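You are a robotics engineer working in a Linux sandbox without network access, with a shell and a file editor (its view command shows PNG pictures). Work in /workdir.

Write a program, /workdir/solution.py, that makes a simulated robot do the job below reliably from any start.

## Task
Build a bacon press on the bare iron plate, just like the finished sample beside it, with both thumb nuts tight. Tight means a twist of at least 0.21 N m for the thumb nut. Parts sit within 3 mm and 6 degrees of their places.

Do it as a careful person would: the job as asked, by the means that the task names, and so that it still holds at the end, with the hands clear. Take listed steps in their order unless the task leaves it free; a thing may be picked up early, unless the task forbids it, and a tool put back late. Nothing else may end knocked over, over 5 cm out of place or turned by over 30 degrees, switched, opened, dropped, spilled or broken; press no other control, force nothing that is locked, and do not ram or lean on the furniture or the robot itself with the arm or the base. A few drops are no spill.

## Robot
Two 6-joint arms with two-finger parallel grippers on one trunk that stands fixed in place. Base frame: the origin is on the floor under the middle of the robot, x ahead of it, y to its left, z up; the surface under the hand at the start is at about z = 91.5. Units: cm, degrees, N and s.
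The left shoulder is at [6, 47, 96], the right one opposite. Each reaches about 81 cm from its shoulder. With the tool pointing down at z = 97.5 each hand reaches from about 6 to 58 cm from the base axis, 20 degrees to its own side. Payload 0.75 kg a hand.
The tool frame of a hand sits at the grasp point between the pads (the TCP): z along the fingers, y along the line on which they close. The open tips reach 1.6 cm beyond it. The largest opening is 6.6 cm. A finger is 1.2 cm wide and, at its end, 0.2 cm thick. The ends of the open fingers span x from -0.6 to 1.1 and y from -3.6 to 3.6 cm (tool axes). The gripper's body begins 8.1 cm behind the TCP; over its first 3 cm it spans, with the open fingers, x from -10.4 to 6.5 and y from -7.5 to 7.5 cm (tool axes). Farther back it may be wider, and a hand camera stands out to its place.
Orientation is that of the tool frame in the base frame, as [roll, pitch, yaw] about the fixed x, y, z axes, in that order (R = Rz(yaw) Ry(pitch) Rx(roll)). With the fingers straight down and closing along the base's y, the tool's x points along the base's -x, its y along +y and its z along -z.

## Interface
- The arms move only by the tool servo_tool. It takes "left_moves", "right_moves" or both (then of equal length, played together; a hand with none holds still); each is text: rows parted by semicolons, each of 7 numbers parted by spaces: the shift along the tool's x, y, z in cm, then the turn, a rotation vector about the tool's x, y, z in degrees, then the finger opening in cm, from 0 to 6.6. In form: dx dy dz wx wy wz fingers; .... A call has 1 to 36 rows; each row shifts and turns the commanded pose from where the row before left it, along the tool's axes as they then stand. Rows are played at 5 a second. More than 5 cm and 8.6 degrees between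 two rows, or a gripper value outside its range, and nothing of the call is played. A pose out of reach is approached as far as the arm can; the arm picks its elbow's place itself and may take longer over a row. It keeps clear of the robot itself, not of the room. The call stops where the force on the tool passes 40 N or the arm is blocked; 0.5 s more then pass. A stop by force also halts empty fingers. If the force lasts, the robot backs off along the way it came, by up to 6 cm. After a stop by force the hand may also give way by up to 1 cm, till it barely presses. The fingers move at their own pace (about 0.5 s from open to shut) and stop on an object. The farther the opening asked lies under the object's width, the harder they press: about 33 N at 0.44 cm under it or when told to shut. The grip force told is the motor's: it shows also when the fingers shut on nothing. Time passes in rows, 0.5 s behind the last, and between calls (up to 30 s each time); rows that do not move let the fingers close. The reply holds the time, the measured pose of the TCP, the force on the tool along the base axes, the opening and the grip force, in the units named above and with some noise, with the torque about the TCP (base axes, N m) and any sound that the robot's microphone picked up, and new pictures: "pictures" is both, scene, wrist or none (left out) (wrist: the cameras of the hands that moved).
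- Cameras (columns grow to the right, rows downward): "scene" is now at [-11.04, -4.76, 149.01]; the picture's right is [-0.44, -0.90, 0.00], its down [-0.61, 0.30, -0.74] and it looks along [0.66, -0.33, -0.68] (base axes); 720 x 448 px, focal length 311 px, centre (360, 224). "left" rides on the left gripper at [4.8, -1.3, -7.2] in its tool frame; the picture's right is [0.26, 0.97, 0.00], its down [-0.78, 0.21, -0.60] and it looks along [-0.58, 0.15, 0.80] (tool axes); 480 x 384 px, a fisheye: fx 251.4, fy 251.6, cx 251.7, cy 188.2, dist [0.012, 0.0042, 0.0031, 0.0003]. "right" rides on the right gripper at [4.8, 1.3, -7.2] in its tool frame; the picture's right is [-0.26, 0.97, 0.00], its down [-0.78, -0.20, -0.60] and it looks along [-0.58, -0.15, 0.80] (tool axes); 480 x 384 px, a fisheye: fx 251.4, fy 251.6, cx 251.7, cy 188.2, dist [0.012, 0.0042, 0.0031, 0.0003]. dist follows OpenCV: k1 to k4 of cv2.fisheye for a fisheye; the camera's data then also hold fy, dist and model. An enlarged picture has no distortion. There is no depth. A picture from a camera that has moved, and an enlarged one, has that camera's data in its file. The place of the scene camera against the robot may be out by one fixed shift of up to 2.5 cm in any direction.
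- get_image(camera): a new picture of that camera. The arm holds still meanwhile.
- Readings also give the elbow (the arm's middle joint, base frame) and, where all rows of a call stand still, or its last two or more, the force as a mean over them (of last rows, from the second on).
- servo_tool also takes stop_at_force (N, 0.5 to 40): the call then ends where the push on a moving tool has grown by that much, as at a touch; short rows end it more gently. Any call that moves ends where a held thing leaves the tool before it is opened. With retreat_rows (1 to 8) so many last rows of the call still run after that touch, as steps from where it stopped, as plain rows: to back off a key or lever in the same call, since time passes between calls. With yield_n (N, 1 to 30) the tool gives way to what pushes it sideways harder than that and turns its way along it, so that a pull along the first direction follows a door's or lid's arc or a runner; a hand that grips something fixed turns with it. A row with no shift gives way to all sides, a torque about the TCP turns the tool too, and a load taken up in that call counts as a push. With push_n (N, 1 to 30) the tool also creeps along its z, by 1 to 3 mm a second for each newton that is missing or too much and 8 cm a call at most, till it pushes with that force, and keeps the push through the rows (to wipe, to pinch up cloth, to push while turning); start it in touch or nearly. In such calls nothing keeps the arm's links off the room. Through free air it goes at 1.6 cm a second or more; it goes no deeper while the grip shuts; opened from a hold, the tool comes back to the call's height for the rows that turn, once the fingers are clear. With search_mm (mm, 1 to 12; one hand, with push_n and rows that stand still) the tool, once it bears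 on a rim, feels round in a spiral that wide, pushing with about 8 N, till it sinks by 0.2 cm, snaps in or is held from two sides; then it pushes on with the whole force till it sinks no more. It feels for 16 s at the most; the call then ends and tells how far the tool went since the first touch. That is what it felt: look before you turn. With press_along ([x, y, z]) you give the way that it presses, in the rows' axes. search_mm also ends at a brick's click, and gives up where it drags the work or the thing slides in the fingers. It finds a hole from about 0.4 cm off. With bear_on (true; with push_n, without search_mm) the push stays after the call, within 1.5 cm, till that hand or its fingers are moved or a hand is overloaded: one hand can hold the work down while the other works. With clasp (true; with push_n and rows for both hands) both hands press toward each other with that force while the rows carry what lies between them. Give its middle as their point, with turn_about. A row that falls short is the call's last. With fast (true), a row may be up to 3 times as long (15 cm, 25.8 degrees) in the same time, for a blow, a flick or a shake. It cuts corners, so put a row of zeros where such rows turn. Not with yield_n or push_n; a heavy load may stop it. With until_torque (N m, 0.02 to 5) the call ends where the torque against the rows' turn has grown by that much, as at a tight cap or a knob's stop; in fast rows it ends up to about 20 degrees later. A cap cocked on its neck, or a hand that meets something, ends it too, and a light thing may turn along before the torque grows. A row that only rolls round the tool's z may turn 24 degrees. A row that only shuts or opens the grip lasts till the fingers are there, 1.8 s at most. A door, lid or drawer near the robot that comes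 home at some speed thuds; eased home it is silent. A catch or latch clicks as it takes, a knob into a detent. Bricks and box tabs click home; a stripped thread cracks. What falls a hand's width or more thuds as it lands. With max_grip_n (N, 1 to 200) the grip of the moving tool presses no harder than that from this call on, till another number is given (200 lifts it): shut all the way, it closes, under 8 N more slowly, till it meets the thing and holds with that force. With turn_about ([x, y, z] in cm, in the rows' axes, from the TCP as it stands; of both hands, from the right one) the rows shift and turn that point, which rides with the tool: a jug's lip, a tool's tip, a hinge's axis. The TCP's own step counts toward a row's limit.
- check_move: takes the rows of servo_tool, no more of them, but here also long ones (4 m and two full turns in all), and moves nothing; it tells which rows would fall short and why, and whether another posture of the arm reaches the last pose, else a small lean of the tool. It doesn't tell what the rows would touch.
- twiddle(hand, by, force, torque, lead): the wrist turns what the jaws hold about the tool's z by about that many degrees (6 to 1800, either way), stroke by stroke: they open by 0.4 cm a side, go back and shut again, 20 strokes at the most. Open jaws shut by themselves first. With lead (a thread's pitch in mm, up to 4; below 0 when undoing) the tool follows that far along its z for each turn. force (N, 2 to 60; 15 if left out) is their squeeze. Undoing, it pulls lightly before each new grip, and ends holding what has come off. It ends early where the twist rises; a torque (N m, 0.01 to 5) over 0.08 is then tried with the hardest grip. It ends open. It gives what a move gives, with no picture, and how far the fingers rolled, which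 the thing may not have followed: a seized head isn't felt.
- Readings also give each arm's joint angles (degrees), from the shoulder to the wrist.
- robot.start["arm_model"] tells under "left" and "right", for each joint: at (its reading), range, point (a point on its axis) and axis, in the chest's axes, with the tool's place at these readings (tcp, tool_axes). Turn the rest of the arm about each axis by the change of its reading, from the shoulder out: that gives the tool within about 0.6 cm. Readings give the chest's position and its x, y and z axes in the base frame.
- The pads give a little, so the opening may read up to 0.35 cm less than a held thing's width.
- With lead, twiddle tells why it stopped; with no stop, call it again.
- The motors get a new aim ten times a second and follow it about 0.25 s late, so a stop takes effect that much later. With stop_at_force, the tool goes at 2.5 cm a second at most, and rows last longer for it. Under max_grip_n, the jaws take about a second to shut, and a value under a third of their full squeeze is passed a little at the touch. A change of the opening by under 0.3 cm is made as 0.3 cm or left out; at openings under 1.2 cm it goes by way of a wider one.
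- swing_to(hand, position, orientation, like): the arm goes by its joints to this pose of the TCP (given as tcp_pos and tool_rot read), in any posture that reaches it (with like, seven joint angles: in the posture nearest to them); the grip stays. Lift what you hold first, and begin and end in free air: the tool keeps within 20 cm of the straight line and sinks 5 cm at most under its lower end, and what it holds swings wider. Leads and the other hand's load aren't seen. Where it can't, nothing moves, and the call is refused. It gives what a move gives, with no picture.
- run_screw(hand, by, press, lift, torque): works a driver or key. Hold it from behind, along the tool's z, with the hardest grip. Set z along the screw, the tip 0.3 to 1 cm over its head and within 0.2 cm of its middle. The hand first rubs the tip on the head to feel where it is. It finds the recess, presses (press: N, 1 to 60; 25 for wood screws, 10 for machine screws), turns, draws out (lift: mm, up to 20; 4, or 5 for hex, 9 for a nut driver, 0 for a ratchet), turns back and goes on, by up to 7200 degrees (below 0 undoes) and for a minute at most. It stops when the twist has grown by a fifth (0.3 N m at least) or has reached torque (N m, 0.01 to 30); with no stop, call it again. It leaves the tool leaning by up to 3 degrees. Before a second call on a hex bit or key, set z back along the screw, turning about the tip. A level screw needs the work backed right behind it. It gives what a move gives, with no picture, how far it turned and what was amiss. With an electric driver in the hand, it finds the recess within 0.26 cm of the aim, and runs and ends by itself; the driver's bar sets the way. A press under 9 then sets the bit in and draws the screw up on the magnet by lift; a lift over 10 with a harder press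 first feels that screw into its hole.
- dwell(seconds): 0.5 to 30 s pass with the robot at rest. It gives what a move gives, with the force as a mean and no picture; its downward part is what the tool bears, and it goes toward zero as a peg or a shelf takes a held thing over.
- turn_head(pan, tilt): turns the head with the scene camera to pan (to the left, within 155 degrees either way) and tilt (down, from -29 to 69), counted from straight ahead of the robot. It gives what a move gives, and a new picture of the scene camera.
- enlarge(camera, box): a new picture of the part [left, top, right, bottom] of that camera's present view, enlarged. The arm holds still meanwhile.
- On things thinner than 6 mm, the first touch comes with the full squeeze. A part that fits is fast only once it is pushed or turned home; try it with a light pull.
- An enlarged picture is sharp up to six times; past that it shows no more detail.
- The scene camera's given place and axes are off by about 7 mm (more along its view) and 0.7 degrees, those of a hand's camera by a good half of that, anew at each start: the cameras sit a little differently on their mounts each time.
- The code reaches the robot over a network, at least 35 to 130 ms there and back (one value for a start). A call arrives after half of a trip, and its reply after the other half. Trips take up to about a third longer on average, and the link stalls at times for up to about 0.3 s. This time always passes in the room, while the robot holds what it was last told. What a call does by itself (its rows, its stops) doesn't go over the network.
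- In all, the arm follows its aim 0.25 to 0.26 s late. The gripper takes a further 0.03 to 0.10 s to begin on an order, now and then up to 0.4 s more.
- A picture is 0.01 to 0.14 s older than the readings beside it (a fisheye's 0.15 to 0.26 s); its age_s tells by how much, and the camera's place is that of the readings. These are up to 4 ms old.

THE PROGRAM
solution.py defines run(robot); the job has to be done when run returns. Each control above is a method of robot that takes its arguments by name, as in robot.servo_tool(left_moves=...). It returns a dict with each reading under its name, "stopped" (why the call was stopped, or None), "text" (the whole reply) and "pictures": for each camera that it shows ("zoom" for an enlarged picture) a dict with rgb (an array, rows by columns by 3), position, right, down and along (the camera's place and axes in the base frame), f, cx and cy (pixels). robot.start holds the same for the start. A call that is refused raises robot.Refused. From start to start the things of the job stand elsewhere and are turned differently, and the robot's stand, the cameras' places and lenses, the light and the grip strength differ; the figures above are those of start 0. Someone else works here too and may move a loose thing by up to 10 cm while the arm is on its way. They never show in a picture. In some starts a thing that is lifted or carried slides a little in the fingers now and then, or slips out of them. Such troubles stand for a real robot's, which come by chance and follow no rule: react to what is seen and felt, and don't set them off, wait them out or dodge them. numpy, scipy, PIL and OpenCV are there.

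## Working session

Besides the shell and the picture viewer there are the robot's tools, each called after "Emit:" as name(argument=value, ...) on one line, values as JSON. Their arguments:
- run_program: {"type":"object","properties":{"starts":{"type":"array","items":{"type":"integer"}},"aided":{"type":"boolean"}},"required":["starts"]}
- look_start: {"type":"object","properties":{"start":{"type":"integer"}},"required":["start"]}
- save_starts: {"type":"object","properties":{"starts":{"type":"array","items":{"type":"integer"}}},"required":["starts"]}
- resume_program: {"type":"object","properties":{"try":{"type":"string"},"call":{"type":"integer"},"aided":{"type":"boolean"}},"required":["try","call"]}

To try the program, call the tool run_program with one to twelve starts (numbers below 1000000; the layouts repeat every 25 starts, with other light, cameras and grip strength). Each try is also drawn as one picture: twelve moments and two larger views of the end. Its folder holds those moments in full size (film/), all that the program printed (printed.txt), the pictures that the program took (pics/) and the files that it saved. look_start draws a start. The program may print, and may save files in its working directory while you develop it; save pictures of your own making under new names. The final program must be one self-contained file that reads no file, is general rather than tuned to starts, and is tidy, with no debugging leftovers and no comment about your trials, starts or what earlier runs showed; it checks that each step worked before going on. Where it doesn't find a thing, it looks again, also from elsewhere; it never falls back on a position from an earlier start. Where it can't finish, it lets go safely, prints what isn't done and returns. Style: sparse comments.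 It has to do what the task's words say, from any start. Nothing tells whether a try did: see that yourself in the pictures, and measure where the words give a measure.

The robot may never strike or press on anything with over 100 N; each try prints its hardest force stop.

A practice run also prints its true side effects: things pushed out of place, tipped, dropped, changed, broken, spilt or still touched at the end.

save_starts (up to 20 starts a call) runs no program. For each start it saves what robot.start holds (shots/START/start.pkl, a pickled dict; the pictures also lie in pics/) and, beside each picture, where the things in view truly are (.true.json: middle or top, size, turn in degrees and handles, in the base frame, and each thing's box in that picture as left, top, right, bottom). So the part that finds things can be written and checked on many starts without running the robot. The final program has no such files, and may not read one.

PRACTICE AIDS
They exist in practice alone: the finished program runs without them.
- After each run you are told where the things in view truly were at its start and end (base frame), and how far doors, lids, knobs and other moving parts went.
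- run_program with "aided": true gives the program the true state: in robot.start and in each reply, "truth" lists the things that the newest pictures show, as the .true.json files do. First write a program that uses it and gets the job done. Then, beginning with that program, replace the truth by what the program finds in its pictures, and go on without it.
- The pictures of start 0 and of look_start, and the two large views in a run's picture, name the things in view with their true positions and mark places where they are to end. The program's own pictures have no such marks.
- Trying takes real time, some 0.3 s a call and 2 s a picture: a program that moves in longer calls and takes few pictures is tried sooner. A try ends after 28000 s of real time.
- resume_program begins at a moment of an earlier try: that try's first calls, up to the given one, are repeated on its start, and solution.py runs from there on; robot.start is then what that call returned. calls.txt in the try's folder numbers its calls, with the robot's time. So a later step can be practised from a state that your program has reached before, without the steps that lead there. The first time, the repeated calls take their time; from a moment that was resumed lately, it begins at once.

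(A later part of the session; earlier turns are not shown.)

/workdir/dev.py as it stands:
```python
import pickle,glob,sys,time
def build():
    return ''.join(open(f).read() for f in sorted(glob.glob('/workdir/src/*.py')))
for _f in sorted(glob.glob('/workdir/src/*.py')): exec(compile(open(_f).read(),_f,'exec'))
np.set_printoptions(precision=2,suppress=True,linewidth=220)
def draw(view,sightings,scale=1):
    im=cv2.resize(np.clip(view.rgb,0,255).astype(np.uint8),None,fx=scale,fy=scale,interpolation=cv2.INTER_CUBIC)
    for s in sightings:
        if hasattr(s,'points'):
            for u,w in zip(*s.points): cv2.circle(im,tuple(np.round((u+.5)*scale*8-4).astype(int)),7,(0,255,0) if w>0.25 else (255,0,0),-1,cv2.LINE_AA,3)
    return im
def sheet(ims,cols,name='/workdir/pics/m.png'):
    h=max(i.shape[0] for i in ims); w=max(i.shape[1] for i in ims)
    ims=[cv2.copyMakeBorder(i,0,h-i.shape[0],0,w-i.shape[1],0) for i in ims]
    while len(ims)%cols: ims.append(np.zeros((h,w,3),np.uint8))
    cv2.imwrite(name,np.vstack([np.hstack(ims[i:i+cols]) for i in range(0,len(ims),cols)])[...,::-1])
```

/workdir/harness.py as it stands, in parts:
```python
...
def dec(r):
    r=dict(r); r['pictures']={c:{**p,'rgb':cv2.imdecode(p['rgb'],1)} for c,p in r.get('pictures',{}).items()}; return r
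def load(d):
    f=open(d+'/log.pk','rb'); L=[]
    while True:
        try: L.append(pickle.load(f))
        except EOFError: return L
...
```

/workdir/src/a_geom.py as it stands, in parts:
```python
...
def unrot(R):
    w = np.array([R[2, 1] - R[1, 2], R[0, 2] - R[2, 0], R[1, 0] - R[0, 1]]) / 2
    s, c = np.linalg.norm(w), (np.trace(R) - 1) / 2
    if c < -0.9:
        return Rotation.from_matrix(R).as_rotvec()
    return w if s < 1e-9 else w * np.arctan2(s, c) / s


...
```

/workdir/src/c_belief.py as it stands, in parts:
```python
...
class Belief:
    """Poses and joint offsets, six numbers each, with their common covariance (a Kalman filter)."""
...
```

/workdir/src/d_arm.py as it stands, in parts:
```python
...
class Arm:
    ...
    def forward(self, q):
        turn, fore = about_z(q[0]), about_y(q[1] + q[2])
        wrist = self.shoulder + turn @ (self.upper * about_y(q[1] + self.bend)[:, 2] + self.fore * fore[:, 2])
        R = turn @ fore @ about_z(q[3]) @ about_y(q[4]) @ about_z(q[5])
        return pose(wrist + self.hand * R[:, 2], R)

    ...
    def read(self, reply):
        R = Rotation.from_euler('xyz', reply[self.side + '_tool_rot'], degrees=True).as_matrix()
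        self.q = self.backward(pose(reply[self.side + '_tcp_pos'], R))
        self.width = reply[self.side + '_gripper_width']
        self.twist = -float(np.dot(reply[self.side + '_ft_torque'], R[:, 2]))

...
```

Emit:
run_program(starts=[37,38,39,40,41,42,43,44,45,46,47,48], aided=true)

```text
start 37: the program ran to its end; ended at 1040 s after 786 calls; force stops 9, the hardest at 40 N; side effects: none; picture: runs/020_start37/film.png
truly, at the start (base frame, cm): bacon press plate middle [47.7, 2.8, 96.9], turned -79.0 degrees; press weight middle [45.8, 23.2, 92.1], turned -87.0 degrees; copper heat shield middle [34.3, 23.0, 92.0], turned -88.0 degrees; walnut grip middle [40.4, -18.4, 92.5], turned -121.0 degrees; steel spacer middle [36.6, -28.0, 93.2], turned -55.0 degrees; brass ferrule middle [33.9, 0.5, 92.3], turned -79.0 degrees; steel spacer middle [44.1, -29.7, 93.2], turned 117.0 degrees; brass ferrule middle [48.7, -20.0, 92.3], turned 58.0 degrees; thumb nut middle [39.8, 15.9, 92.2], turned 88.0 degrees; thumb nut middle [34.7, -6.0, 92.2], turned -134.0 degrees; finished sample press middle [56.5, 22.5, 97.1], turned -90.0 degrees
truly, at the end (base frame, cm): bacon press plate middle [42.4, -22.2, 96.9], turned -68.0 degrees; press weight middle [42.4, -22.2, 93.3], turned -68.0 degrees; copper heat shield middle [42.4, -22.1, 97.0], turned 113.0 degrees; walnut grip middle [42.4, -22.3, 100.1], turned -68.0 degrees; steel spacer middle [40.7, -17.9, 95.6], turned -47.0 degrees; brass ferrule middle [40.6, -17.9, 98.3], turned -101.0 degrees; steel spacer middle [44.2, -26.6, 95.6], turned 121.0 degrees; brass ferrule middle [44.2, -26.6, 98.3], turned 61.0 degrees; thumb nut middle [40.6, -17.9, 101.8], turned 18.0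 degrees; thumb nut middle [44.2, -26.6, 101.8], turned 161.0 degrees; finished sample press middle [56.5, 22.5, 97.1], turned -90.0 degrees
Setback: r (stopped in row 3 : the force on the tool passed its limit at 40 N (the reading
Setback: r (stopped in row 3 : the force on the tool passed its limit at 40 N (the reading
Setback: r (stopped in row 3 : the force on the tool passed its limit at 40 N (the reading
Setback: r (stopped in row 3 : the force on the tool passed its limit at 40 N (the reading
Setback: r (stopped in row 3 : the force on the tool passed its limit at 40 N (the reading
Setback: r (stopped in row 3 : the force on the tool passed its limit at 40 N (the reading
The press is built and both nuts are tight.

start 38: the program ran to its end; ended at 217 s after 165 calls; force stops 19, the hardest at 40 N; side effects: bp weight is still touched; picture: runs/020_start38/film.png
truly, at the start (base frame, cm): bacon press plate middle [52.2, -14.0, 96.9], turned -2.0 degrees; press weight middle [46.3, 5.0, 92.1], turned -102.0 degrees; copper heat shield middle [35.8, 2.2, 92.0], turned -107.0 degrees; walnut grip middle [47.2, -33.2, 92.5], turned -76.0 degrees; steel spacer middle [33.3, -41.8, 93.2], turned -22.0 degrees; brass ferrule middle [45.4, -22.5, 92.3], turned -130.0 degrees; steel spacer middle [54.3, -27.1, 93.2], turned 156.0 degrees; brass ferrule middle [34.5, -32.0, 92.3], turned -8.0 degrees; thumb nut middle [39.5, -14.3, 92.2], turned -62.0 degrees; thumb nut middle [40.3, -24.3, 92.2], turned 172.0 degrees
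truly, at the end (base frame, cm): bacon press plate middle [44.6, -32.2, 96.9], turned 55.0 degrees; press weight middle [40.5, -2.0, 92.6], turned -102.0 degrees; copper heat shield middle [35.8, 2.2, 92.0], turned -107.0 degrees; walnut grip middle [49.9, -61.8, 92.5], turned -135.0 degrees; steel spacer middle [33.3, -41.8, 93.2], turned -22.0 degrees; brass ferrule middle [31.9, -22.2, 92.3], turned 13.0 degrees; steel spacer middle [37.9, -63.8, 93.2], turned 106.0 degrees; brass ferrule middle [34.5, -32.0, 92.3], turned -8.0 degrees; thumb nut middle [39.5, -14.3, 92.2], turned -62.0 degrees; thumb nut middle [41.8, -57.8, 92.2], turned 151.0 degrees; finished sample press middle [56.5, 2.5, 97.1], turned -90.0 degrees; serving platter middle [78.0, -6.0, 92.9], turned -90.0 degrees
Setback: r (stopped in row 3 : the force on the tool passed its limit at 40 N (the reading
Setback: r (stopped in row 4 : the force on the tool passed its limit at 40 N (the reading
Setback: r (stopped in row 4 : the force on the tool passed its limit at 40 N (the reading
Setback: r (stopped in row 5 : the force on the tool passed its limit at 40 N (the reading
Setback: r (stopped in row 3 : the force on the tool passed its limit at 40 N (the reading
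Setback: r (stopped in row 3 : the force on the tool passed its limit at 40 N (the reading
Giving up: too much has gone wrong
Not done. Parts not mounted: weight, spacer, spacer, shield, ferrule, ferrule, grip, nut,

start 39: the program ran to its end; ended at 239 s after 163 calls; force stops 14, the hardest at 40 N; side effects: none; picture: runs/020_start39/film.png
truly, at the start (base frame, cm): bacon press plate middle [45.1, -6.9, 96.9], turned -90.0 degrees; press weight middle [42.6, 12.9, 92.1], turned -84.0 degrees; copper heat shield middle [33.5, 16.0, 92.0], turned -86.0 degrees; walnut grip middle [49.3, -24.4, 92.5], turned -74.0 degrees; steel spacer middle [38.9, -18.9, 93.2], turned -168.0 degrees; brass ferrule middle [33.7, -27.8, 92.3], turned 61.0 degrees; steel spacer middle [32.7, 4.5, 93.2], turned -82.0 degrees; brass ferrule middle [59.9, -19.0, 92.3], turned -173.0 degrees; thumb nut middle [36.5, -6.4, 92.2], turned -102.0 degrees; thumb nut middle [33.5, -15.4, 92.2], turned -95.0 degrees
truly, at the end (base frame, cm): bacon press plate middle [42.6, -24.5, 96.9], turned -80.0 degrees; press weight middle [40.9, -53.5, 92.1], turned 135.0 degrees; copper heat shield middle [33.5, 16.0, 92.0], turned -86.0 degrees; walnut grip middle [50.5, -43.6, 92.5], turned -157.0 degrees; steel spacer middle [31.7, -25.8, 93.2], turned -168.0 degrees; brass ferrule middle [33.7, -27.8, 92.3], turned 61.0 degrees; steel spacer middle [32.7, 4.5, 93.2], turned -82.0 degrees; brass ferrule middle [59.9, -19.0, 92.3], turned -173.0 degrees; thumb nut middle [35.8, -6.6, 92.2], turned -108.0 degrees; thumb nut middle [33.5, -15.4, 92.2], turned -95.0 degrees
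Setback: the fingers missed the spacer.
Setback: r (stopped in row 3 : the force on the tool passed its limit at 40 N (the reading
Setback: r (stopped in row 3 : the force on the tool passed its limit at 40 N (the reading
Setback: r (stopped in row 3 : the force on the tool passed its limit at 40 N (the reading
Setback: r (stopped in row 3 : the force on the tool passed its limit at 40 N (the reading
Setback: r (stopped in row 3 : the force on the tool passed its limit at 40 N (the reading
Giving up: too much has gone wrong
Not done. Parts not mounted: weight, spacer, spacer, shield, ferrule, ferrule, grip, nut,

start 40: the program ran to its end; ended at 116 s after 83 calls; force stops 19, the hardest at 40 N; side effects: bp weight is still touched; picture: runs/020_start40/film.png
truly, at the start (base frame, cm): bacon press plate middle [46.4, -12.1, 96.9], turned -90.0 degrees; press weight middle [44.9, 7.7, 92.1], turned -92.0 degrees; copper heat shield middle [35.5, 9.2, 92.0], turned 105.0 degrees; walnut grip middle [59.3, -23.0, 92.5], turned -74.0 degrees; steel spacer middle [42.4, -37.7, 93.2], turned -109.0 degrees; brass ferrule middle [55.4, -7.5, 92.3], turned 61.0 degrees; steel spacer middle [48.9, -41.4, 93.2], turned -26.0 degrees; brass ferrule middle [34.4, -25.0, 92.3], turned -135.0 degrees; thumb nut middle [35.0, -2.3, 92.2], turned -139.0 degrees; thumb nut middle [36.7, -10.7, 92.2], turned -43.0 degrees
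truly, at the end (base frame, cm): bacon press plate middle [43.2, -24.3, 96.9], turned -82.0 degrees; press weight middle [39.7, 2.0, 101.0], turned -89.0 degrees; copper heat shield middle [34.7, 8.7, 92.0], turned 99.0 degrees; walnut grip middle [59.3, -23.0, 92.5], turned -74.0 degrees; steel spacer middle [42.4, -37.7, 93.2], turned -109.0 degrees; brass ferrule middle [55.4, -7.5, 92.3], turned 61.0 degrees; steel spacer middle [48.9, -41.4, 93.2], turned -26.0 degrees; brass ferrule middle [41.7, -43.8, 92.3], turned -170.0 degrees; thumb nut middle [35.0, -2.3, 92.2], turned -139.0 degrees; thumb nut middle [36.7, -10.7, 92.2], turned -43.0 degrees; finished sample press middle [56.5, 7.5, 97.1], turned -90.0 degrees; serving platter middle [78.0, -1.0, 92.9], turned -90.0 degrees
Setback: r (stopped in row 3 : the force on the tool passed its limit at 40 N (the reading
Setback: r (stopped in row 3 : the force on the tool passed its limit at 40 N (the reading
Setback: r (stopped in row 4 : the force on the tool passed its limit at 40 N (the reading
Setback: r (stopped in row 4 : the force on the tool passed its limit at 40 N (the reading
Setback: r (stopped in row 4 : the force on the tool passed its limit at 40 N (the reading
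Setback: r (stopped in row 4 : the force on the tool passed its limit at 40 N (the reading
Giving up: too much has gone wrong
Not done. Parts not mounted: weight, spacer, spacer, shield, ferrule, ferrule, grip, nut,

start 41: the program ran to its end; ended at 1014 s after 729 calls; force stops 0; side effects: none; picture: runs/020_start41/film.png
truly, at the start (base frame, cm): bacon press plate middle [57.3, 4.3, 96.9], turned -176.0 degrees; press weight middle [48.3, 26.1, 92.1], turned 130.0 degrees; copper heat shield middle [37.9, 27.9, 92.0], turned 86.0 degrees; walnut grip middle [41.5, -17.7, 92.5], turned -118.0 degrees; steel spacer middle [40.9, 7.9, 93.2], turned 176.0 degrees; brass ferrule middle [53.9, -5.1, 92.3], turned 7.0 degrees; steel spacer middle [62.3, -17.8, 93.2], turned -4.0 degrees; brass ferrule middle [40.8, 15.4, 92.3], turned 76.0 degrees; thumb nut middle [46.6, 15.1, 92.2], turned 114.0 degrees; thumb nut middle [36.1, -2.3, 92.2], turned -125.0 degrees; finished sample press middle [61.5, 22.5, 97.1], turned -90.0 degrees
truly, at the end (base frame, cm): bacon press plate middle [43.9, -28.5, 96.9], turned -115.0 degrees; press weight middle [44.0, -28.5, 93.3], turned -115.0 degrees; copper heat shield middle [44.0, -28.5, 97.0], turned -115.0 degrees; walnut grip middle [43.9, -28.6, 100.1], turned -115.0 degrees; steel spacer middle [45.9, -24.2, 95.6], turned 144.0 degrees; brass ferrule middle [41.9, -32.8, 98.3], turned -17.0 degrees; steel spacer middle [41.9, -32.7, 95.6], turned -14.0 degrees; brass ferrule middle [45.9, -24.2, 98.3], turned 24.0 degrees; thumb nut middle [45.9, -24.2, 101.8], turned 37.0 degrees; thumb nut middle [41.9, -32.8, 101.8], turned 171.0 degrees
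Setback: the spacer is not where it was.
Setback: the left arm stopped (stopped in row 5 (left hand): the held thing left the tool;
Setback: r (stopped in row 4 : the held thing left the tool; the commanded pose is now the
The press is built and both nuts are tight.

start 42: the program ran to its end; ended at 941 s after 691 calls; force stops 0; side effects: none; picture: runs/020_start42/film.png
truly, at the start (base frame, cm): bacon press plate middle [45.0, 4.0, 96.9], turned -90.0 degrees; press weight middle [44.3, 25.3, 92.1], turned -93.0 degrees; copper heat shield middle [36.4, 22.8, 92.0], turned -92.0 degrees; walnut grip middle [53.1, -13.5, 92.5], turned -60.0 degrees; steel spacer middle [52.9, 7.4, 93.2], turned -145.0 degrees; brass ferrule middle [39.3, -22.2, 92.3], turned -25.0 degrees; steel spacer middle [38.9, -8.0, 93.2], turned -44.0 degrees; brass ferrule middle [44.5, -17.6, 92.3], turned -117.0 degrees; thumb nut middle [29.6, 15.5, 92.2], turned 119.0 degrees; thumb nut middle [34.2, 5.0, 92.2], turned 32.0 degrees; finished sample press middle [56.5, 22.5, 97.1], turned -90.0 degrees
truly, at the end (base frame, cm): bacon press plate middle [37.9, -20.0, 96.9], turned -87.0 degrees; press weight middle [37.8, -20.0, 93.3], turned -87.0 degrees; copper heat shield middle [37.9, -19.9, 97.0], turned 93.0 degrees; walnut grip middle [37.9, -20.0, 100.1], turned -88.0 degrees; steel spacer middle [37.6, -15.3, 95.6], turned 150.0 degrees; brass ferrule middle [37.6, -15.4, 98.3], turned -17.0 degrees; steel spacer middle [38.1, -24.7, 95.6], turned -145.0 degrees; brass ferrule middle [38.1, -24.7, 98.3], turned -118.0 degrees; thumb nut middle [38.1, -24.7, 101.8], turned 85.0 degrees; thumb nut middle [37.6, -15.3, 101.8], turned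 -18.0 degrees; finished sample press middle [56.5, 22.5, 97.1], turned -90.0 degrees
Setback: the spacer is not where it was.
The press is built and both nuts are tight.

start 43: the program ran to its end; ended at 256 s after 215 calls; force stops 0; side effects: none; picture: runs/020_start43/film.png
truly, at the start (base frame, cm): bacon press plate middle [52.1, -8.5, 96.9], turned -89.0 degrees; press weight middle [50.9, 17.2, 92.1], turned 77.0 degrees; copper heat shield middle [41.0, 15.2, 92.0], turned -101.0 degrees; walnut grip middle [62.2, -23.3, 92.5], turned -77.0 degrees; steel spacer middle [46.7, -23.2, 93.2], turned 83.0 degrees; brass ferrule middle [44.8, -37.6, 92.3], turned -161.0 degrees; steel spacer middle [39.0, -36.0, 93.2], turned 155.0 degrees; brass ferrule middle [38.2, -18.5, 92.3], turned -90.0 degrees; thumb nut middle [38.4, -12.6, 92.2], turned 161.0 degrees; thumb nut middle [38.6, -22.9, 92.2], turned 77.0 degrees
truly, at the end (base frame, cm): bacon press plate middle [47.7, -33.8, 96.9], turned -93.0 degrees; press weight middle [50.9, 9.3, 92.1], turned 76.0 degrees; copper heat shield middle [41.0, 15.2, 92.0], turned -101.0 degrees; walnut grip middle [62.2, -23.3, 92.5], turned -77.0 degrees; steel spacer middle [53.7, -53.7, 93.2], turned 64.0 degrees; brass ferrule middle [45.7, -55.7, 92.3], turned 171.0 degrees; steel spacer middle [39.0, -36.0, 93.2], turned 155.0 degrees; brass ferrule middle [38.2, -18.5, 92.3], turned -90.0 degrees; thumb nut middle [38.4, -12.6, 92.2], turned 161.0 degrees; thumb nut middle [38.6, -22.9, 92.2], turned 77.0 degrees
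Setback: the left arm stopped (stopped in row 5 (left hand): the held thing left the tool;
Setback: the weight is not where it was.
Setback: no weight can be reached.
Setback: no weight can be reached.
Setback: no weight can be reached.
Setback: no weight can be reached.
Giving up: too much has gone wrong
Not done. Parts not mounted: weight, spacer, spacer, shield, ferrule, ferrule, grip, nut,

start 44: the program ran to its end; ended at 54 s after 76 calls; force stops 0; side effects: none; picture: runs/020_start44/film.png
truly, at the start (base frame, cm): bacon press plate middle [57.0, -5.3, 96.9], turned 6.0 degrees; press weight middle [49.9, 18.8, 92.1], turned -101.0 degrees; copper heat shield middle [39.3, 16.3, 92.0], turned 63.0 degrees; walnut grip middle [56.7, -22.6, 92.5], turned -97.0 degrees; steel spacer middle [38.8, -20.3, 93.2], turned 154.0 degrees; brass ferrule middle [44.5, -21.3, 92.3], turned -106.0 degrees; steel spacer middle [39.5, -11.7, 93.2], turned -164.0 degrees; brass ferrule middle [38.2, -29.4, 92.3], turned -130.0 degrees; thumb nut middle [41.0, 5.2, 92.2], turned 63.0 degrees; thumb nut middle [39.6, -2.1, 92.2], turned 165.0 degrees
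truly, at the end (base frame, cm): bacon press plate middle [57.0, -5.3, 96.9], turned 6.0 degrees; press weight middle [49.9, 18.8, 92.1], turned -101.0 degrees; copper heat shield middle [39.3, 16.3, 92.0], turned 63.0 degrees; walnut grip middle [56.7, -22.6, 92.5], turned -97.0 degrees; steel spacer middle [38.8, -20.3, 93.2], turned 154.0 degrees; brass ferrule middle [44.5, -21.3, 92.3], turned -106.0 degrees; steel spacer middle [39.5, -11.7, 93.2], turned -164.0 degrees; brass ferrule middle [38.2, -29.4, 92.3], turned -130.0 degrees; thumb nut middle [41.0, 5.2, 92.2], turned 63.0 degrees; thumb nut middle [39.6, -2.1, 92.2], turned 165.0 degrees
Setback: there is no way to bring the plate within reach.
Setback: there is no way to bring the plate within reach.
Setback: there is no way to bring the plate within reach.
Setback: there is no way to bring the plate within reach.
Setback: there is no way to bring the plate within reach.
Setback: there is no way to bring the plate within reach.
Giving up: too much has gone wrong
Not done. Parts not mounted: weight, spacer, spacer, shield, ferrule, ferrule, grip, nut,

start 45: the program ran to its end; ended at 191 s after 129 calls; force stops 15, the hardest at 40 N; side effects: none; picture: runs/020_start45/film.png
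truly, at the start (base frame, cm): bacon press plate middle [51.1, -11.8, 96.9], turned 95.0 degrees; press weight middle [44.1, 9.7, 92.1], turned 112.0 degrees; copper heat shield middle [34.2, 5.1, 92.0], turned -100.0 degrees; walnut grip middle [61.1, -23.1, 92.5], turned -98.0 degrees; steel spacer middle [36.4, -33.9, 93.2], turned 59.0 degrees; brass ferrule middle [49.1, -40.7, 92.3], turned -131.0 degrees; steel spacer middle [44.4, -44.2, 93.2], turned -129.0 degrees; brass ferrule middle [32.4, -11.0, 92.3], turned -87.0 degrees; thumb nut middle [35.9, -15.7, 92.2], turned -82.0 degrees; thumb nut middle [38.4, -5.1, 92.2], turned -8.0 degrees
truly, at the end (base frame, cm): bacon press plate middle [42.4, -26.7, 96.9], turned 86.0 degrees; press weight middle [51.9, -51.4, 92.1], turned 45.0 degrees; copper heat shield middle [34.2, 5.1, 92.0], turned -100.0 degrees; walnut grip middle [61.1, -23.1, 92.5], turned -98.0 degrees; steel spacer middle [41.8, -49.9, 93.2], turned 30.0 degrees; brass ferrule middle [49.1, -40.7, 92.3], turned -131.0 degrees; steel spacer middle [44.4, -44.2, 93.2], turned -129.0 degrees; brass ferrule middle [32.4, -11.0, 92.3], turned -87.0 degrees; thumb nut middle [35.9, -15.7, 92.2], turned -82.0 degrees; thumb nut middle [37.4, -6.1, 92.2], turned -5.0 degrees
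Setback: r (stopped in row 3 : the force on the tool passed its limit at 40 N (the reading
Setback: r (stopped in row 4 : the force on the tool passed its limit at 40 N (the reading
Setback: r (stopped in row 4 : the force on the tool passed its limit at 40 N (the reading
Setback: r (stopped in row 4 : the force on the tool passed its limit at 40 N (the reading
Setback: r (stopped in row 4 : the force on the tool passed its limit at 40 N (the reading
Setback: r (stopped in row 3 : the force on the tool passed its limit at 40 N (the reading
Giving up: too much has gone wrong
Not done. Parts not mounted: weight, spacer, spacer, shield, ferrule, ferrule, grip, nut,

start 46: the program ran to its end; ended at 115 s after 86 calls; force stops 19, the hardest at 40 N; side effects: bp weight is still touched; picture: runs/020_start46/film.png
truly, at the start (base frame, cm): bacon press plate middle [46.9, -16.9, 96.9], turned -81.0 degrees; press weight middle [46.0, 5.5, 92.1], turned -98.0 degrees; copper heat shield middle [35.8, 4.8, 92.0], turned -98.0 degrees; walnut grip middle [50.3, -35.6, 92.5], turned -118.0 degrees; steel spacer middle [36.4, -19.3, 93.2], turned 161.0 degrees; brass ferrule middle [39.5, -35.4, 92.3], turned -44.0 degrees; steel spacer middle [58.4, -22.7, 93.2], turned -47.0 degrees; brass ferrule middle [37.9, -30.7, 92.3], turned -95.0 degrees; thumb nut middle [35.0, -12.3, 92.2], turned -169.0 degrees; thumb nut middle [35.6, -25.4, 92.2], turned -145.0 degrees
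truly, at the end (base frame, cm): bacon press plate middle [48.6, -33.9, 96.9], turned -81.0 degrees; press weight middle [40.4, -1.6, 93.3], turned -99.0 degrees; copper heat shield middle [35.8, 4.8, 92.0], turned -98.0 degrees; walnut grip middle [43.1, -53.2, 92.5], turned -22.0 degrees; steel spacer middle [36.4, -19.3, 93.2], turned 161.0 degrees; brass ferrule middle [39.5, -35.4, 92.3], turned -44.0 degrees; steel spacer middle [58.4, -22.7, 93.2], turned -47.0 degrees; brass ferrule middle [37.9, -30.7, 92.3], turned -95.0 degrees; thumb nut middle [35.0, -12.3, 92.2], turned -169.0 degrees; thumb nut middle [35.6, -25.4, 92.2], turned -145.0 degrees; finished sample press middle [56.5, 2.5, 97.1], turned -90.0 degrees; serving platter middle [78.0, -6.0, 92.9], turned -90.0 degrees
Setback: r (stopped in row 2 : the force on the tool passed its limit at 40 N (the reading
Setback: r (stopped in row 4 : the force on the tool passed its limit at 40 N (the reading
Setback: r (stopped in row 4 : the force on the tool passed its limit at 40 N (the reading
Setback: r (stopped in row 4 : the force on the tool passed its limit at 40 N (the reading
Setback: r (stopped in row 4 : the force on the tool passed its limit at 40 N (the reading
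Setback: r (stopped in row 4 : the force on the tool passed its limit at 40 N (the reading
Giving up: too much has gone wrong
Not done. Parts not mounted: weight, spacer, spacer, shield, ferrule, ferrule, grip, nut,

start 47: the program ran to its end; ended at 1092 s after 827 calls; force stops 10, the hardest at 40 N; side effects: none; picture: runs/020_start47/film.png
truly, at the start (base frame, cm): bacon press plate middle [44.4, -6.2, 96.9], turned -82.0 degrees; press weight middle [56.3, -15.9, 92.1], turned 77.0 degrees; copper heat shield middle [38.6, 12.6, 92.0], turned 151.0 degrees; walnut grip middle [48.6, -26.0, 92.5], turned -87.0 degrees; steel spacer middle [55.7, -27.0, 93.2], turned -47.0 degrees; brass ferrule middle [40.7, -22.0, 92.3], turned 86.0 degrees; steel spacer middle [43.2, -29.5, 93.2], turned -144.0 degrees; brass ferrule middle [44.7, -41.9, 92.3], turned -19.0 degrees; thumb nut middle [34.7, 1.0, 92.2], turned -63.0 degrees; thumb nut middle [34.5, -21.9, 92.2], turned -160.0 degrees
truly, at the end (base frame, cm): bacon press plate middle [37.9, -21.6, 96.9], turned -86.0 degrees; press weight middle [37.9, -21.7, 93.3], turned 94.0 degrees; copper heat shield middle [37.9, -21.5, 97.0], turned -86.0 degrees; walnut grip middle [37.9, -21.7, 100.1], turned -86.0 degrees; steel spacer middle [37.6, -16.9, 95.6], turned -28.0 degrees; brass ferrule middle [37.6, -17.0, 98.3], turned 120.0 degrees; steel spacer middle [38.3, -26.3, 95.6], turned -138.0 degrees; brass ferrule middle [38.3, -26.3, 98.3], turned 4.0 degrees; thumb nut middle [37.6, -16.9, 101.8], turned 156.0 degrees; thumb nut middle [38.3, -26.3, 101.8], turned 165.0 degrees
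Setback: r (stopped in row 3 : the force on the tool passed its limit at 40 N (the reading
Setback: r (stopped in row 4 : the force on the tool passed its limit at 40 N (the reading
Setback: r (stopped in row 3 : the force on the tool passed its limit at 40 N (the reading
Setback: r (stopped in row 3 : the force on the tool passed its limit at 40 N (the reading
Setback: r (stopped in row 4 : the force on the tool passed its limit at 40 N (the reading
Setback: r (stopped in row 3 : the force on the tool passed its limit at 40 N (the reading
The press is built and both nuts are tight.

start 48: the program ran to its end; ended at 249 s after 182 calls; force stops 18, the hardest at 40 N; side effects: bp weight is still touched; picture: runs/020_start48/film.png
truly, at the start (base frame, cm): bacon press plate middle [52.0, -7.1, 96.9], turned -2.0 degrees; press weight middle [44.6, 15.4, 92.1], turned -65.0 degrees; copper heat shield middle [35.5, 19.7, 92.0], turned -86.0 degrees; walnut grip middle [43.0, -24.6, 92.5], turned -94.0 degrees; steel spacer middle [53.8, -17.6, 93.2], turned 43.0 degrees; brass ferrule middle [32.8, -22.4, 92.3], turned -67.0 degrees; steel spacer middle [39.4, -14.8, 93.2], turned 98.0 degrees; brass ferrule middle [38.0, -34.8, 92.3], turned 28.0 degrees; thumb nut middle [41.1, 4.7, 92.2], turned 51.0 degrees; thumb nut middle [38.1, -4.2, 92.2], turned 71.0 degrees; finished sample press middle [56.5, 17.5, 97.1], turned -90.0 degrees
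truly, at the end (base frame, cm): bacon press plate middle [41.4, -27.5, 96.9], turned 50.0 degrees; press weight middle [42.2, -0.5, 98.6], turned -90.0 degrees; copper heat shield middle [35.5, 19.7, 92.0], turned -86.0 degrees; walnut grip middle [43.8, -43.7, 92.5], turned -180.0 degrees; steel spacer middle [53.7, -49.2, 93.2], turned 8.0 degrees; brass ferrule middle [32.8, -22.4, 92.3], turned -67.0 degrees; steel spacer middle [41.9, -51.4, 93.2], turned 104.0 degrees; brass ferrule middle [31.5, -41.4, 92.3], turned 44.0 degrees; thumb nut middle [40.8, 6.0, 92.2], turned 46.0 degrees; thumb nut middle [38.1, -4.2, 92.2], turned 71.0 degrees; finished sample press middle [56.5, 17.5, 97.1], turned -90.0 degrees; serving platter middle [78.0, 9.0, 92.9], turned -90.0 degrees
Setback: the ferrule is not where it was.
Setback: the left arm stopped (stopped in row 2 (left hand): the force on the tool passed 
Setback: the left arm stopped (stopped in row 4 (left hand): the force on the tool passed 
Setback: the left arm stopped (stopped in row 4 (left hand): the force on the tool passed 
Setback: the left arm stopped (stopped in row 4 (left hand): the force on the tool passed 
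Setback: the left arm stopped (stopped in row 4 (left hand): the force on the tool passed 
Giving up: too much has gone wrong
Not done. Parts not mounted: weight, spacer, spacer, shield, ferrule, ferrule, grip, nut,
```

```bash
cd /workdir; for s in 38 39 45 48 47; do echo == $s; n=$(grep -n "STOPPED" runs/020_start$s/dev.txt | head -1 | cut -d: -f1); sed -n "$((n-9)),$((n+16))p" runs/020_start$s/dev.txt | grep -v "PRINT\|offsets\|see \|survey" | sed 's/(right hand): the force.*//; s/(left hand): the force.*//' | cut -c1-170; done
```

```text
== 38
 138 184.9  go r 1 [45.54  2.49 95.85] miss [-0.15  0.09 -0.07] [ 0.2  0.2 -0.4 -0.5  0.5  0.3] F [-14. -13.  -2.] w 6.59
 140 186.2  go r 2 [45.67  4.01 94.08] miss [-0.38 -0.12 -0.07] [ 0.2 -0.4  0.6 -0.7  0.3  0.7] F [-13. -14.  -0.] w 6.59
 142 187.8  go r 3 [46.04  4.74 93.51] miss [-0.13 -0.03 -0.01] [ 0.1 -0.2  0.2 -0.4  0.1  0.2] F [-14. -16.   2.] w 6.59
 143 189.3  grip 0.0 w 5.18 20.1 moved [-0.    0.11 -0.01]
 144 191.0  go r 4 [45.97  4.8  94.96] miss [-0.07 -0.05 -1.55] [ 0.1  1.3  0.  -0.6  0.1 -0.1] F [  7.   6. -17.] w 5.18
 145 191.0 put_down T[ 54.  -44.   91.5] (4.84,right,0.79,0.79,-0.00) False
 146 192.3  STOPPED stopped in row 3 
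 146 192.3  go r 35 [45.42  4.22 93.91] miss [-8.22 48.55 -2.59] [ 56.6  29.3 -44.6 -20.5  -0.8  38.4] F [-15. -14.  -6.] w 5.18
 146 192.3 recover
 147 193.5  STOPPED stopped in row 4 
 147 193.5  go r 10 [45.3   4.07 93.69] miss [  4.24   4.33 -13.01] [  0.   17.6  -5.2   4.1 -10.5  -6.8] F [ 2.  2. -2.] w 5.18
 147 193.5 recover
 148 194.7  STOPPED stopped in row 4 
 148 194.7  go r 10 [45.21  3.93 93.63] miss [  4.27   4.34 -13.07] [ -0.   17.6  -4.9   4.2 -10.8  -7.4] F [ 4.  2. -1.] w 5.18
 148 194.7 recover
 149 196.1  STOPPED stopped in row 5 
 149 196.1  go r 10 [44.85  3.51 93.66] miss [  3.99   4.06 -13.04] [ -0.   17.   -4.2   3.9 -10.2  -6.8] F [3. 2. 1.] w 5.18
 149 196.1 recover
 150 198.9  go r 9 [ 44.88   3.48 106.71] miss [ 0.04 -0.03  0.01] [ 0.  -0.4  0.8 -0.2 -0.7  0.1] F [-21. -22. -17.] w 5.18
== 39
 133 197.1  go r 1 [46.19 -1.98 96.83] miss [-0.19  0.21  0.3 ] [ 0.3 -0.4  0.1 -0.1 -0.3  0.2] F [19. 18.  2.] w 6.57
 135 198.6  go r 2 [46.09 -0.79 94.23] miss [-0.29  0.15 -0.14] [ 0.4 -0.2  0.5 -0.2 -0.4  0.3] F [-12. -11.  -1.] w 6.57
 137 200.1  go r 2 [46.36 -0.46 93.52] miss [-0.01  0.02 -0.07] [-0.   0.2 -0.2  0.1  0.2  0.1] F [-17. -16.  -3.] w 6.57
 138 201.6  grip 0.0 w 5.17 27.4 moved [-0.02  0.07 -0.  ]
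 139 203.3  go r 4 [46.42 -0.53 95.57] miss [ 0.08 -0.13 -0.95] [-0.   0.9 -0.2 -0.4  0.3  0.3] F [  2.   3. -16.] w 5.17
 140 203.3 put_down T[ 42.  -54.   91.5] (2.80,right,-0.79,0.52,0.00) False
 141 204.7  STOPPED stopped in row 3 
 141 204.7  go r 35 [45.94 -1.22 94.46] miss [ 4.01 52.72 -2.04] [  42.    50.6  -72.6   51.3   24.  -113.4] F [-10.  -8.  -7.] w 5.17
 141 204.7 recover
 142 205.9  STOPPED stopped in row 3 
 142 205.9  go r 11 [45.66 -1.63 93.94] miss [  6.39   5.64 -12.76] [ -0.   23.  -14.6   0.4  -6.5  -2.3] F [-5. -4. -6.] w 5.17
 142 205.9 recover
 143 207.1  STOPPED stopped in row 3 
 143 207.1  go r 11 [45.42 -1.92 93.81] miss [  6.43   5.76 -12.89] [ -0.   22.9 -14.1   0.7  -7.3  -2.7] F [ 4.  4. -1.] w 5.17
 143 207.1 recover
 144 208.2  STOPPED stopped in row 3 
 144 208.2  go r 11 [45.09 -2.33 93.82] miss [  6.34   5.63 -12.88] [  0.   22.5 -13.4   0.4  -7.5  -2.8] F [ -9. -10.  -3.] w 5.17
 144 208.2 recover
 145 209.4  STOPPED stopped in row 3 
== 45
  94 140.6  go r 2 [44.5  -0.7  93.69] miss [ 0.11 -0.08  0.17] [-0.   0.  -0.6 -0.6  0.4  0.5] F [-1. -3.  3.] w 6.56
  95 141.6  go r 1 [44.52 -0.6  93.39] miss [ 0.14  0.02 -0.13] [-0.2  0.1  0.3  0.7 -0.5 -0.3] F [6. 2. 8.] w 6.5
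  96 142.6  go r 1 [44.53 -0.62 93.64] miss [ 0.14 -0.    0.12] [ 0.  -0.  -0.4 -0.5 -0.   0.3] F [-12. -10.  -2.] w 6.56
  97 143.6  go r 1 [44.35 -0.67 93.41] miss [-0.04 -0.05 -0.11] [ 0.  -0.   0.2 -0.1 -0.  -0.3] F [7. 4. 5.] w 6.58
  98 145.1  grip 0.0 w 5.16 32.9 moved [-0.   -0.01  0.01]
  99 146.5  go r 3 [44.41 -0.69 95.5 ] miss [ 0.06 -0.01 -0.91] [ 0.1  1.  -0.5 -0.7  0.2  0.3] F [  4.   4. -14.] w 5.16
 100 146.5 put_down T[ 52.  -52.   91.5] (4.60,right,0.79,0.79,-0.00) False
 101 147.9  STOPPED stopped in row 3 
 101 147.9  go r 36 [44.05 -1.29 94.51] miss [-7.6  51.12 -1.99] [ 60.5  33.2 -52.5  -8.3  19.4  12.6] F [-18. -14.  -8.] w 5.16
 101 147.9 recover
 102 149.2  STOPPED stopped in row 4 
 102 149.2  go r 10 [43.55 -1.57 93.6 ] miss [  5.85   4.57 -13.1 ] [ -0.   21.9 -12.6   1.3  -5.6  -5.7] F [-7. -6. -4.] w 5.18
 102 149.2 recover
 103 150.5  STOPPED stopped in row 4 
 103 150.5  go r 11 [43.26 -1.85 93.64] miss [  5.87   4.43 -13.06] [ -0.1  21.  -11.1   1.1  -6.8  -6.5] F [-13. -10.  -4.] w 5.16
 103 150.5 recover
 104 151.8  STOPPED stopped in row 4 
 104 151.8  go r 11 [42.9  -2.15 93.64] miss [  5.61   4.25 -13.06] [-0.  20.1 -9.4  1.1 -7.4 -6.9] F [-9. -8.  0.] w 5.16
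 104 151.8 recover
 105 153.1  STOPPED stopped in row 4 
== 48
 156 212.7  go l 1 [44.39 15.92 93.49] miss [-0.18 -0.14 -0.03] [-0.1  0.1 -0.1  0.1  0.5 -0.3] F [-11.   7.   3.] w 6.6
 157 213.6  go l 1 [44.56 15.97 93.42] miss [-0.02 -0.09 -0.09] [-0.2  0.1  0.2 -0.5 -0.5  0.6] F [ 3. -1.  6.] w 6.6
 158 215.1  grip 0.0 w 5.17 32.9 moved [0.01 0.03 0.  ]
 159 216.7  go l 4 [44.48 16.15 96.36] miss [-0.1   0.15 -0.06] [ 0.  -0.2  0.3  0.3 -0.1 -0.3] F [  2.  -2. -16.] w 5.17
 160 216.7 put_down T[46.  -6.  91.5] (5.02,left,-1.57,0.79,0.00) False
 161 221.9  go l 21 [44.72 -4.35 95.41] miss [ 0.   -0.05 -1.09] [-0.3  1.1 -0.5  1.3  0.1 -0.5] F [-17.  18.  -6.] w 5.17
 163 223.6  go l 3 [45.94 -5.59 93.43] miss [-0.04 -0.08 -0.52] [-0.1  0.7 -0.5  0.4  0.3  0.1] F [-20.  18.  -6.] w 5.17
 164 224.8  STOPPED stopped in row 2 
 164 224.8  go l 1 [46.08 -5.68 93.32] miss [ 0.1  -0.17  0.03] [-0.1  0.4 -0.8  0.4  0.  -0.3] F [ 3. -3.  1.] w 5.17
 164 224.8 recover
 165 226.0  STOPPED stopped in row 4 
 165 226.0  go l 11 [45.63 -5.17 93.36] miss [  5.12  -4.88 -13.34] [  0.   21.4 -12.1  -3.   -6.4   6.4] F [-15.  14.  -4.] w 5.17
 165 226.0 recover
 166 227.2  STOPPED stopped in row 4 
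 166 227.2  go l 11 [45.49 -4.93 93.37] miss [  5.25  -4.97 -13.33] [ -0.   21.1 -11.2  -3.   -7.6   6.4] F [-4.  4. -2.] w 5.17
 166 227.2 recover
 167 228.4  STOPPED stopped in row 4 
 167 228.4  go l 11 [45.22 -4.62 93.37] miss [  5.13  -4.91 -13.33] [  0.   20.7 -10.3  -3.5  -8.    6.9] F [-10.   9.  -2.] w 5.17
 167 228.4 recover
 168 229.7  STOPPED stopped in row 4 
== 47
 121 165.3  go r 1 [ 55.77 -17.35  96.44] miss [-0.1   0.26 -0.09] [ 0.3  0.2 -0.1  0.   0.   0. ] F [18.  8. -0.] w 6.57
 123 166.7  go r 2 [ 56.17 -16.02  94.34] miss [ 0.03  0.38 -0.02] [ 0.4  0.3 -0.5 -0.3 -0.1  0.3] F [-11.  -6.   0.] w 6.57
 125 168.3  go r 3 [ 56.21 -15.98  93.51] miss [-0.02 -0.02 -0.08] [-0.1  0.2 -0.1  0.2  0.3 -0.2] F [-8. -4.  1.] w 6.57
 126 169.8  grip 0.0 w 5.17 33.4 moved [ 0.01 -0.01  0.  ]
 127 171.4  go r 3 [ 56.19 -16.22  96.52] miss [-0.03 -0.23  0.01] [ 0.  -0.  -0.2 -0.8  0.6  0.5] F [ -1.  -0. -14.] w 5.17
 128 171.4 put_down T[ 52.  -62.   91.5] (2.83,right,0.39,0.52,-0.00) False
 129 172.7  STOPPED stopped in row 3 
 129 172.7  go r 32 [ 55.09 -16.88  95.33] miss [ 3.28 45.18 -1.17] [ 51.1  22.6 -35.2  -4.   16.2   6.1] F [-16.  -8.  -9.] w 5.17
 129 172.7 recover
 130 173.9  STOPPED stopped in row 4 
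 130 173.9  go r 9 [ 54.67 -17.28  94.98] miss [  5.74   2.34 -11.72] [-0.  16.6 -5.4  0.3 -8.9 -3.9] F [ 0. -1. -4.] w 5.17
 130 173.9 recover
 131 175.0  STOPPED stopped in row 3 
 131 175.0  go r 10 [ 53.87 -17.85  94.49] miss [  5.6    2.27 -12.21] [-0.  17.  -5.   0.2 -8.8 -3.4] F [-17.  -9.  -9.] w 5.19
 131 175.0 recover
 132 176.2  STOPPED stopped in row 3 
 132 176.2  go r 10 [ 53.34 -18.14  94.42] miss [  5.86   2.55 -12.28] [  0.   16.8  -4.    0.6 -10.7  -3.9] F [-8. -3. -4.] w 5.19
 132 176.2 recover
 133 177.4  STOPPED stopped in row 4 
```

```bash
cd /workdir; diff old/src_016/d_arm.py src/d_arm.py | head -120; grep -c "force on the tool" runs/016_start*/dev.txt
```

```text
33c33,34
<         self.limits = (np.array(model['range'])[JOINTS] + [5, -5]) * DEG
---
>         self.ends = (np.array(model['range'])[JOINTS] + [1.5, -1.5]) * DEG
>         self.limits = self.ends + np.array([3.5, -3.5]) * DEG
36c37
<         self.order, self.opening = self.q.copy(), self.width
---
>         self.order, self.opening = self.q.copy(), min(self.width, 6.6)
38c39
<         self.held, self.lean, self.calibrated = None, 0.0, False
---
>         self.held, self.origin, self.calibrated = None, None, False
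87a89,92
>     @property
>     def holds(self):
>         return bool(self.held) and self.width > self.held.shape.width - 0.5
> 
89c94
<         """The pose lifted to a level over the table, and drawn in so that the elbow stays at ease."""
---
>         """The pose lifted to a level over the table, and drawn in or straightened so that elbow and wrist are at ease."""
94,95c99,106
<         while self.joints_for(T)[2] < elbow - 1e-6 and self.radius(T[:3, 3]) > 20:
<             T = shifted(T, 0.25 * inward)
---
>         for _ in range(300):
>             q = self.joints_for(T)
>             if q[4] > self.limits[4, 1]:
>                 T = pose(T[:3, 3], rot(np.cross(UP, inward) * DEG) @ T[:3, :3])
>             elif q[2] < elbow - 1e-6 and self.radius(T[:3, 3]) > 20:
>                 T = shifted(T, 0.25 * inward)
>             else:
>                 break
120a132
>         orders, before = [np.clip(order, *self.ends.T) for order in orders], self.q
122d133
<         before = self.q
127c138,139
<             if reply['stopped']:
---
>             stopped = reply['stopped'] or 'out of reach' in reply['text'] and 'out of reach'
>             if stopped:
129c141,142
<         self.order = self.q if reply['stopped'] else orders[-1]
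---
>         stopped = stopped or np.abs(self.q - orders[-1]).max() > 9 * DEG and 'far from its aim'
>         self.order = self.q if stopped else orders[-1]
132c145
<         return reply['stopped']
---
>         return stopped
176c189
<         if not all(self.reaches(P, -4) for P in poses):
---
>         if not self.reaches(T, -3):
179a193,200
>     def lift(self, rise, stride=1.5):
>         """Goes straight up, or up and inward where the arm is too short for that."""
>         T = shifted(self.locate(), rise * UP)
>         if self.reaches(T, -3):
>             self.slide(T, stride)
>         else:
>             self.follow(self.pace(self.q, self.joints_for(self.raised(self.locate(), T[2, 3] - TABLE)), stride))
> 
192a214,215
>         """Inches up to T. Returns how far too high the point stays, as when the hand stands on something."""
>         learnt = self.learnt.copy()
197c220,223
<         return miss
---
>         if miss[2] > along:
>             self.learnt = learnt
>             self.relax()
>         return miss[2]
runs/016_start1/dev.txt:12
runs/016_start12/dev.txt:12
runs/016_start15/dev.txt:10
runs/016_start16/dev.txt:1
runs/016_start17/dev.txt:0
runs/016_start2/dev.txt:0
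runs/016_start21/dev.txt:0
runs/016_start3/dev.txt:6
runs/016_start4/dev.txt:0
runs/016_start5/dev.txt:0
runs/016_start7/dev.txt:6
runs/016_start9/dev.txt:0
```

```bash
cd /workdir; cat > t16.py <<'E'
from harness import *
import pickle
out={}
for d in sys.argv[1:]:
    L=load(d); 
    class R: start=dec(L[0][3])
    b=Belief(); arms={s:Arm(R,s,b) for s in ('right','left')}; rec=[]
    for n,name,k,r in L[1:]:
        if name!='servo_tool': continue
        s='right' if 'right_moves' in k else 'left'; a=arms[s]; q0=a.q; a.read(r); q=a.q
        T=a.forward(q); J=np.stack([np.r_[(a.forward(q+e)-T)[:3,3]/100,unrot(a.forward(q+e)[:3,:3]@T[:3,:3].T)] for e in 1e-5*np.eye(6)],1)/1e-5
        w=np.r_[r[s+'_force'],r[s+'_ft_torque']]
        laden=abs(a.width-5.17)<0.1 and r[s+'_grasp_force']>5
        rec.append(np.r_[n,s=='left',laden,bool(r['stopped']),q,q-q0,J.T@w,w,T[:3,3]])
    out[d]=np.array(rec)
pickle.dump(out,open('tau.pk','wb'))
E
python t16.py runs/020_start{37,38,39,40,41,42,43,45,46,47,48}; cat > t17.py <<'E'
import pickle,numpy as np
np.set_printoptions(precision=2,suppress=True,linewidth=200)
o=pickle.load(open('tau.pk','rb'))
for d,R in o.items():
  for side in (0,1):
    for laden in (0,1):
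        r=R[(R[:,1]==side)&(R[:,2]==laden)&(R[:,3]==0)]
        if len(r)<3: continue
        s=''
        for j in range(6):
            for sg in (-1,1):
                m=(r[:,10+j]*sg>0.6*np.pi/180)&(np.abs(r[:,10+j])<0.3)
                s+='%6.2f'%(np.percentile(r[m,16+j],50)) if m.any() else '     -'
            s+=' |'
        print(d[-2:],'RL'[side],laden,s)
E
python t17.py
```

```text
37 R 0   0.16 -0.25 |  2.46 -1.40 |  2.27 -2.33 | -0.05  0.11 | -0.53 -0.04 |  0.03 -0.05 |
37 R 1  -0.12  0.03 |  2.85  3.97 |  6.95 -0.40 | -0.12  0.15 |  0.07  2.77 |  0.06 -0.03 |
37 L 0  -0.28 -0.00 |  2.87 -1.36 |  1.96 -1.70 | -0.21 -0.09 | -0.21 -0.09 | -0.00  0.02 |
37 L 1      -     - |  6.33  4.75 |  5.59     - |     -  0.23 |     -  1.46 | -0.02     - |
38 R 0   0.28 -0.05 |  2.44 -1.59 |  1.97 -2.16 | -0.07  0.06 | -0.34 -0.15 |  0.00 -0.00 |
38 R 1      -     - |     -     - |  4.73     - | -0.86     - |     - -0.35 |     -  0.03 |
39 R 0  -0.07 -0.35 |  0.80  0.27 |  2.51 -3.04 |  0.02  0.05 | -0.39 -0.17 | -0.02 -0.05 |
39 R 1   0.23     - |  2.53  1.09 |  5.02 -3.56 | -0.92  0.27 |  0.16 -0.10 |     -  0.02 |
39 L 0  -0.00  1.26 | -0.74 -2.26 |  0.54 -2.47 | -0.19 -0.22 | -0.45 -1.51 |     -     - |
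39 L 1  -1.22     - |  7.00  3.53 |  4.62 -5.10 |     -  0.99 | -5.95  2.24 | -0.01     - |
40 R 0   0.19  0.19 |  2.61 -1.72 |  2.27 -1.97 | -0.25  0.12 | -0.30 -0.32 | -0.08 -0.04 |
40 R 1      -     - |     -     - |  5.21     - | -0.97     - |     -  0.12 |     -  0.01 |
41 R 0   0.57 -0.01 |  1.57 -0.20 |  2.60 -2.23 |  0.09  0.18 | -0.44  0.05 |  0.02 -0.04 |
41 R 1  -0.32 -0.01 |  3.11  4.37 |  5.25 -0.19 | -0.64  0.00 | -0.23  1.44 |     -  0.01 |
41 L 0   0.22 -0.02 |  1.33 -1.23 |  1.71 -1.66 | -0.07  0.09 |  0.16 -0.36 |  0.03  0.05 |
41 L 1      -     - |  7.38  2.51 |  5.47     - |  0.31  0.94 |     -  0.11 | -0.02  0.13 |
42 R 0   0.21 -0.37 |  2.40 -1.96 |  2.77 -3.48 |  0.00  0.09 | -0.80  0.07 |  0.02 -0.07 |
42 R 1   0.37  0.33 |  2.21     - |  2.74 -2.35 |     -  0.51 | -0.55 -1.09 |  0.01 -0.03 |
42 L 0  -0.34 -0.47 |  0.78 -1.84 |  3.64 -3.16 |  0.00  0.04 | -0.25 -0.33 |  0.01  0.01 |
42 L 1      -     - |  6.27  5.25 |  5.98     - |     -  1.34 | -5.71  2.22 |  0.01     - |
43 R 0   0.37 -0.20 |  2.87 -1.78 |  1.95 -2.02 |  0.00  0.21 | -0.26 -0.24 |  0.01  0.01 |
43 L 0   0.53     - |  1.05 -0.34 |  4.12 -3.33 | -0.12  0.23 |  0.12 -2.42 |  0.01 -0.03 |
45 R 0   0.15 -0.28 |  1.42 -1.43 |  1.31 -2.02 | -0.03  0.15 | -0.10 -0.59 | -0.01 -0.01 |
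45 R 1      -  0.97 |     -  4.93 |  5.87     - | -1.32 -1.42 |  2.10  4.57 | -0.04 -0.02 |
45 L 0   0.25     - |  0.01 -1.25 |  2.57 -3.02 |     -  0.08 |  0.90 -3.27 |  0.04     - |
45 L 1   0.12     - |  7.92  0.57 |  4.80 -1.38 |     -  0.37 | -1.52  0.28 |  0.03 -0.02 |
46 R 0   0.27  0.08 | -0.01 -0.61 |  2.14 -1.98 |  0.13 -0.01 | -0.23 -0.38 |  0.02 -0.01 |
46 R 1      -     - |     -  7.65 |  4.75     - | -1.08     - |     - -0.89 |     -  0.01 |
47 R 0   0.17 -0.27 |  2.44 -1.79 |  2.21 -2.82 | -0.13  0.14 | -0.63 -0.15 |  0.01 -0.05 |
47 R 1   0.56 -0.27 |  1.65  3.93 |  6.42 -2.31 | -0.14  0.14 | -0.77  2.33 |  0.03  0.02 |
47 L 0      - -0.27 |  0.99  0.91 |  3.09 -2.19 |  0.22 -0.02 | -0.41 -0.07 | -0.05  0.01 |
48 R 0   0.54 -0.24 |  1.91 -2.13 |  1.47 -2.00 | -0.03  0.17 | -0.15 -0.43 | -0.02 -0.01 |
48 L 0  -0.25  0.01 |     - -0.83 |  2.97     - | -0.14  0.26 |  1.11 -3.32 |  0.02  0.12 |
48 L 1  -2.26     - |  7.46  4.66 |  6.21     - |  1.18  0.94 |     - -0.07 |  0.01     - |
```

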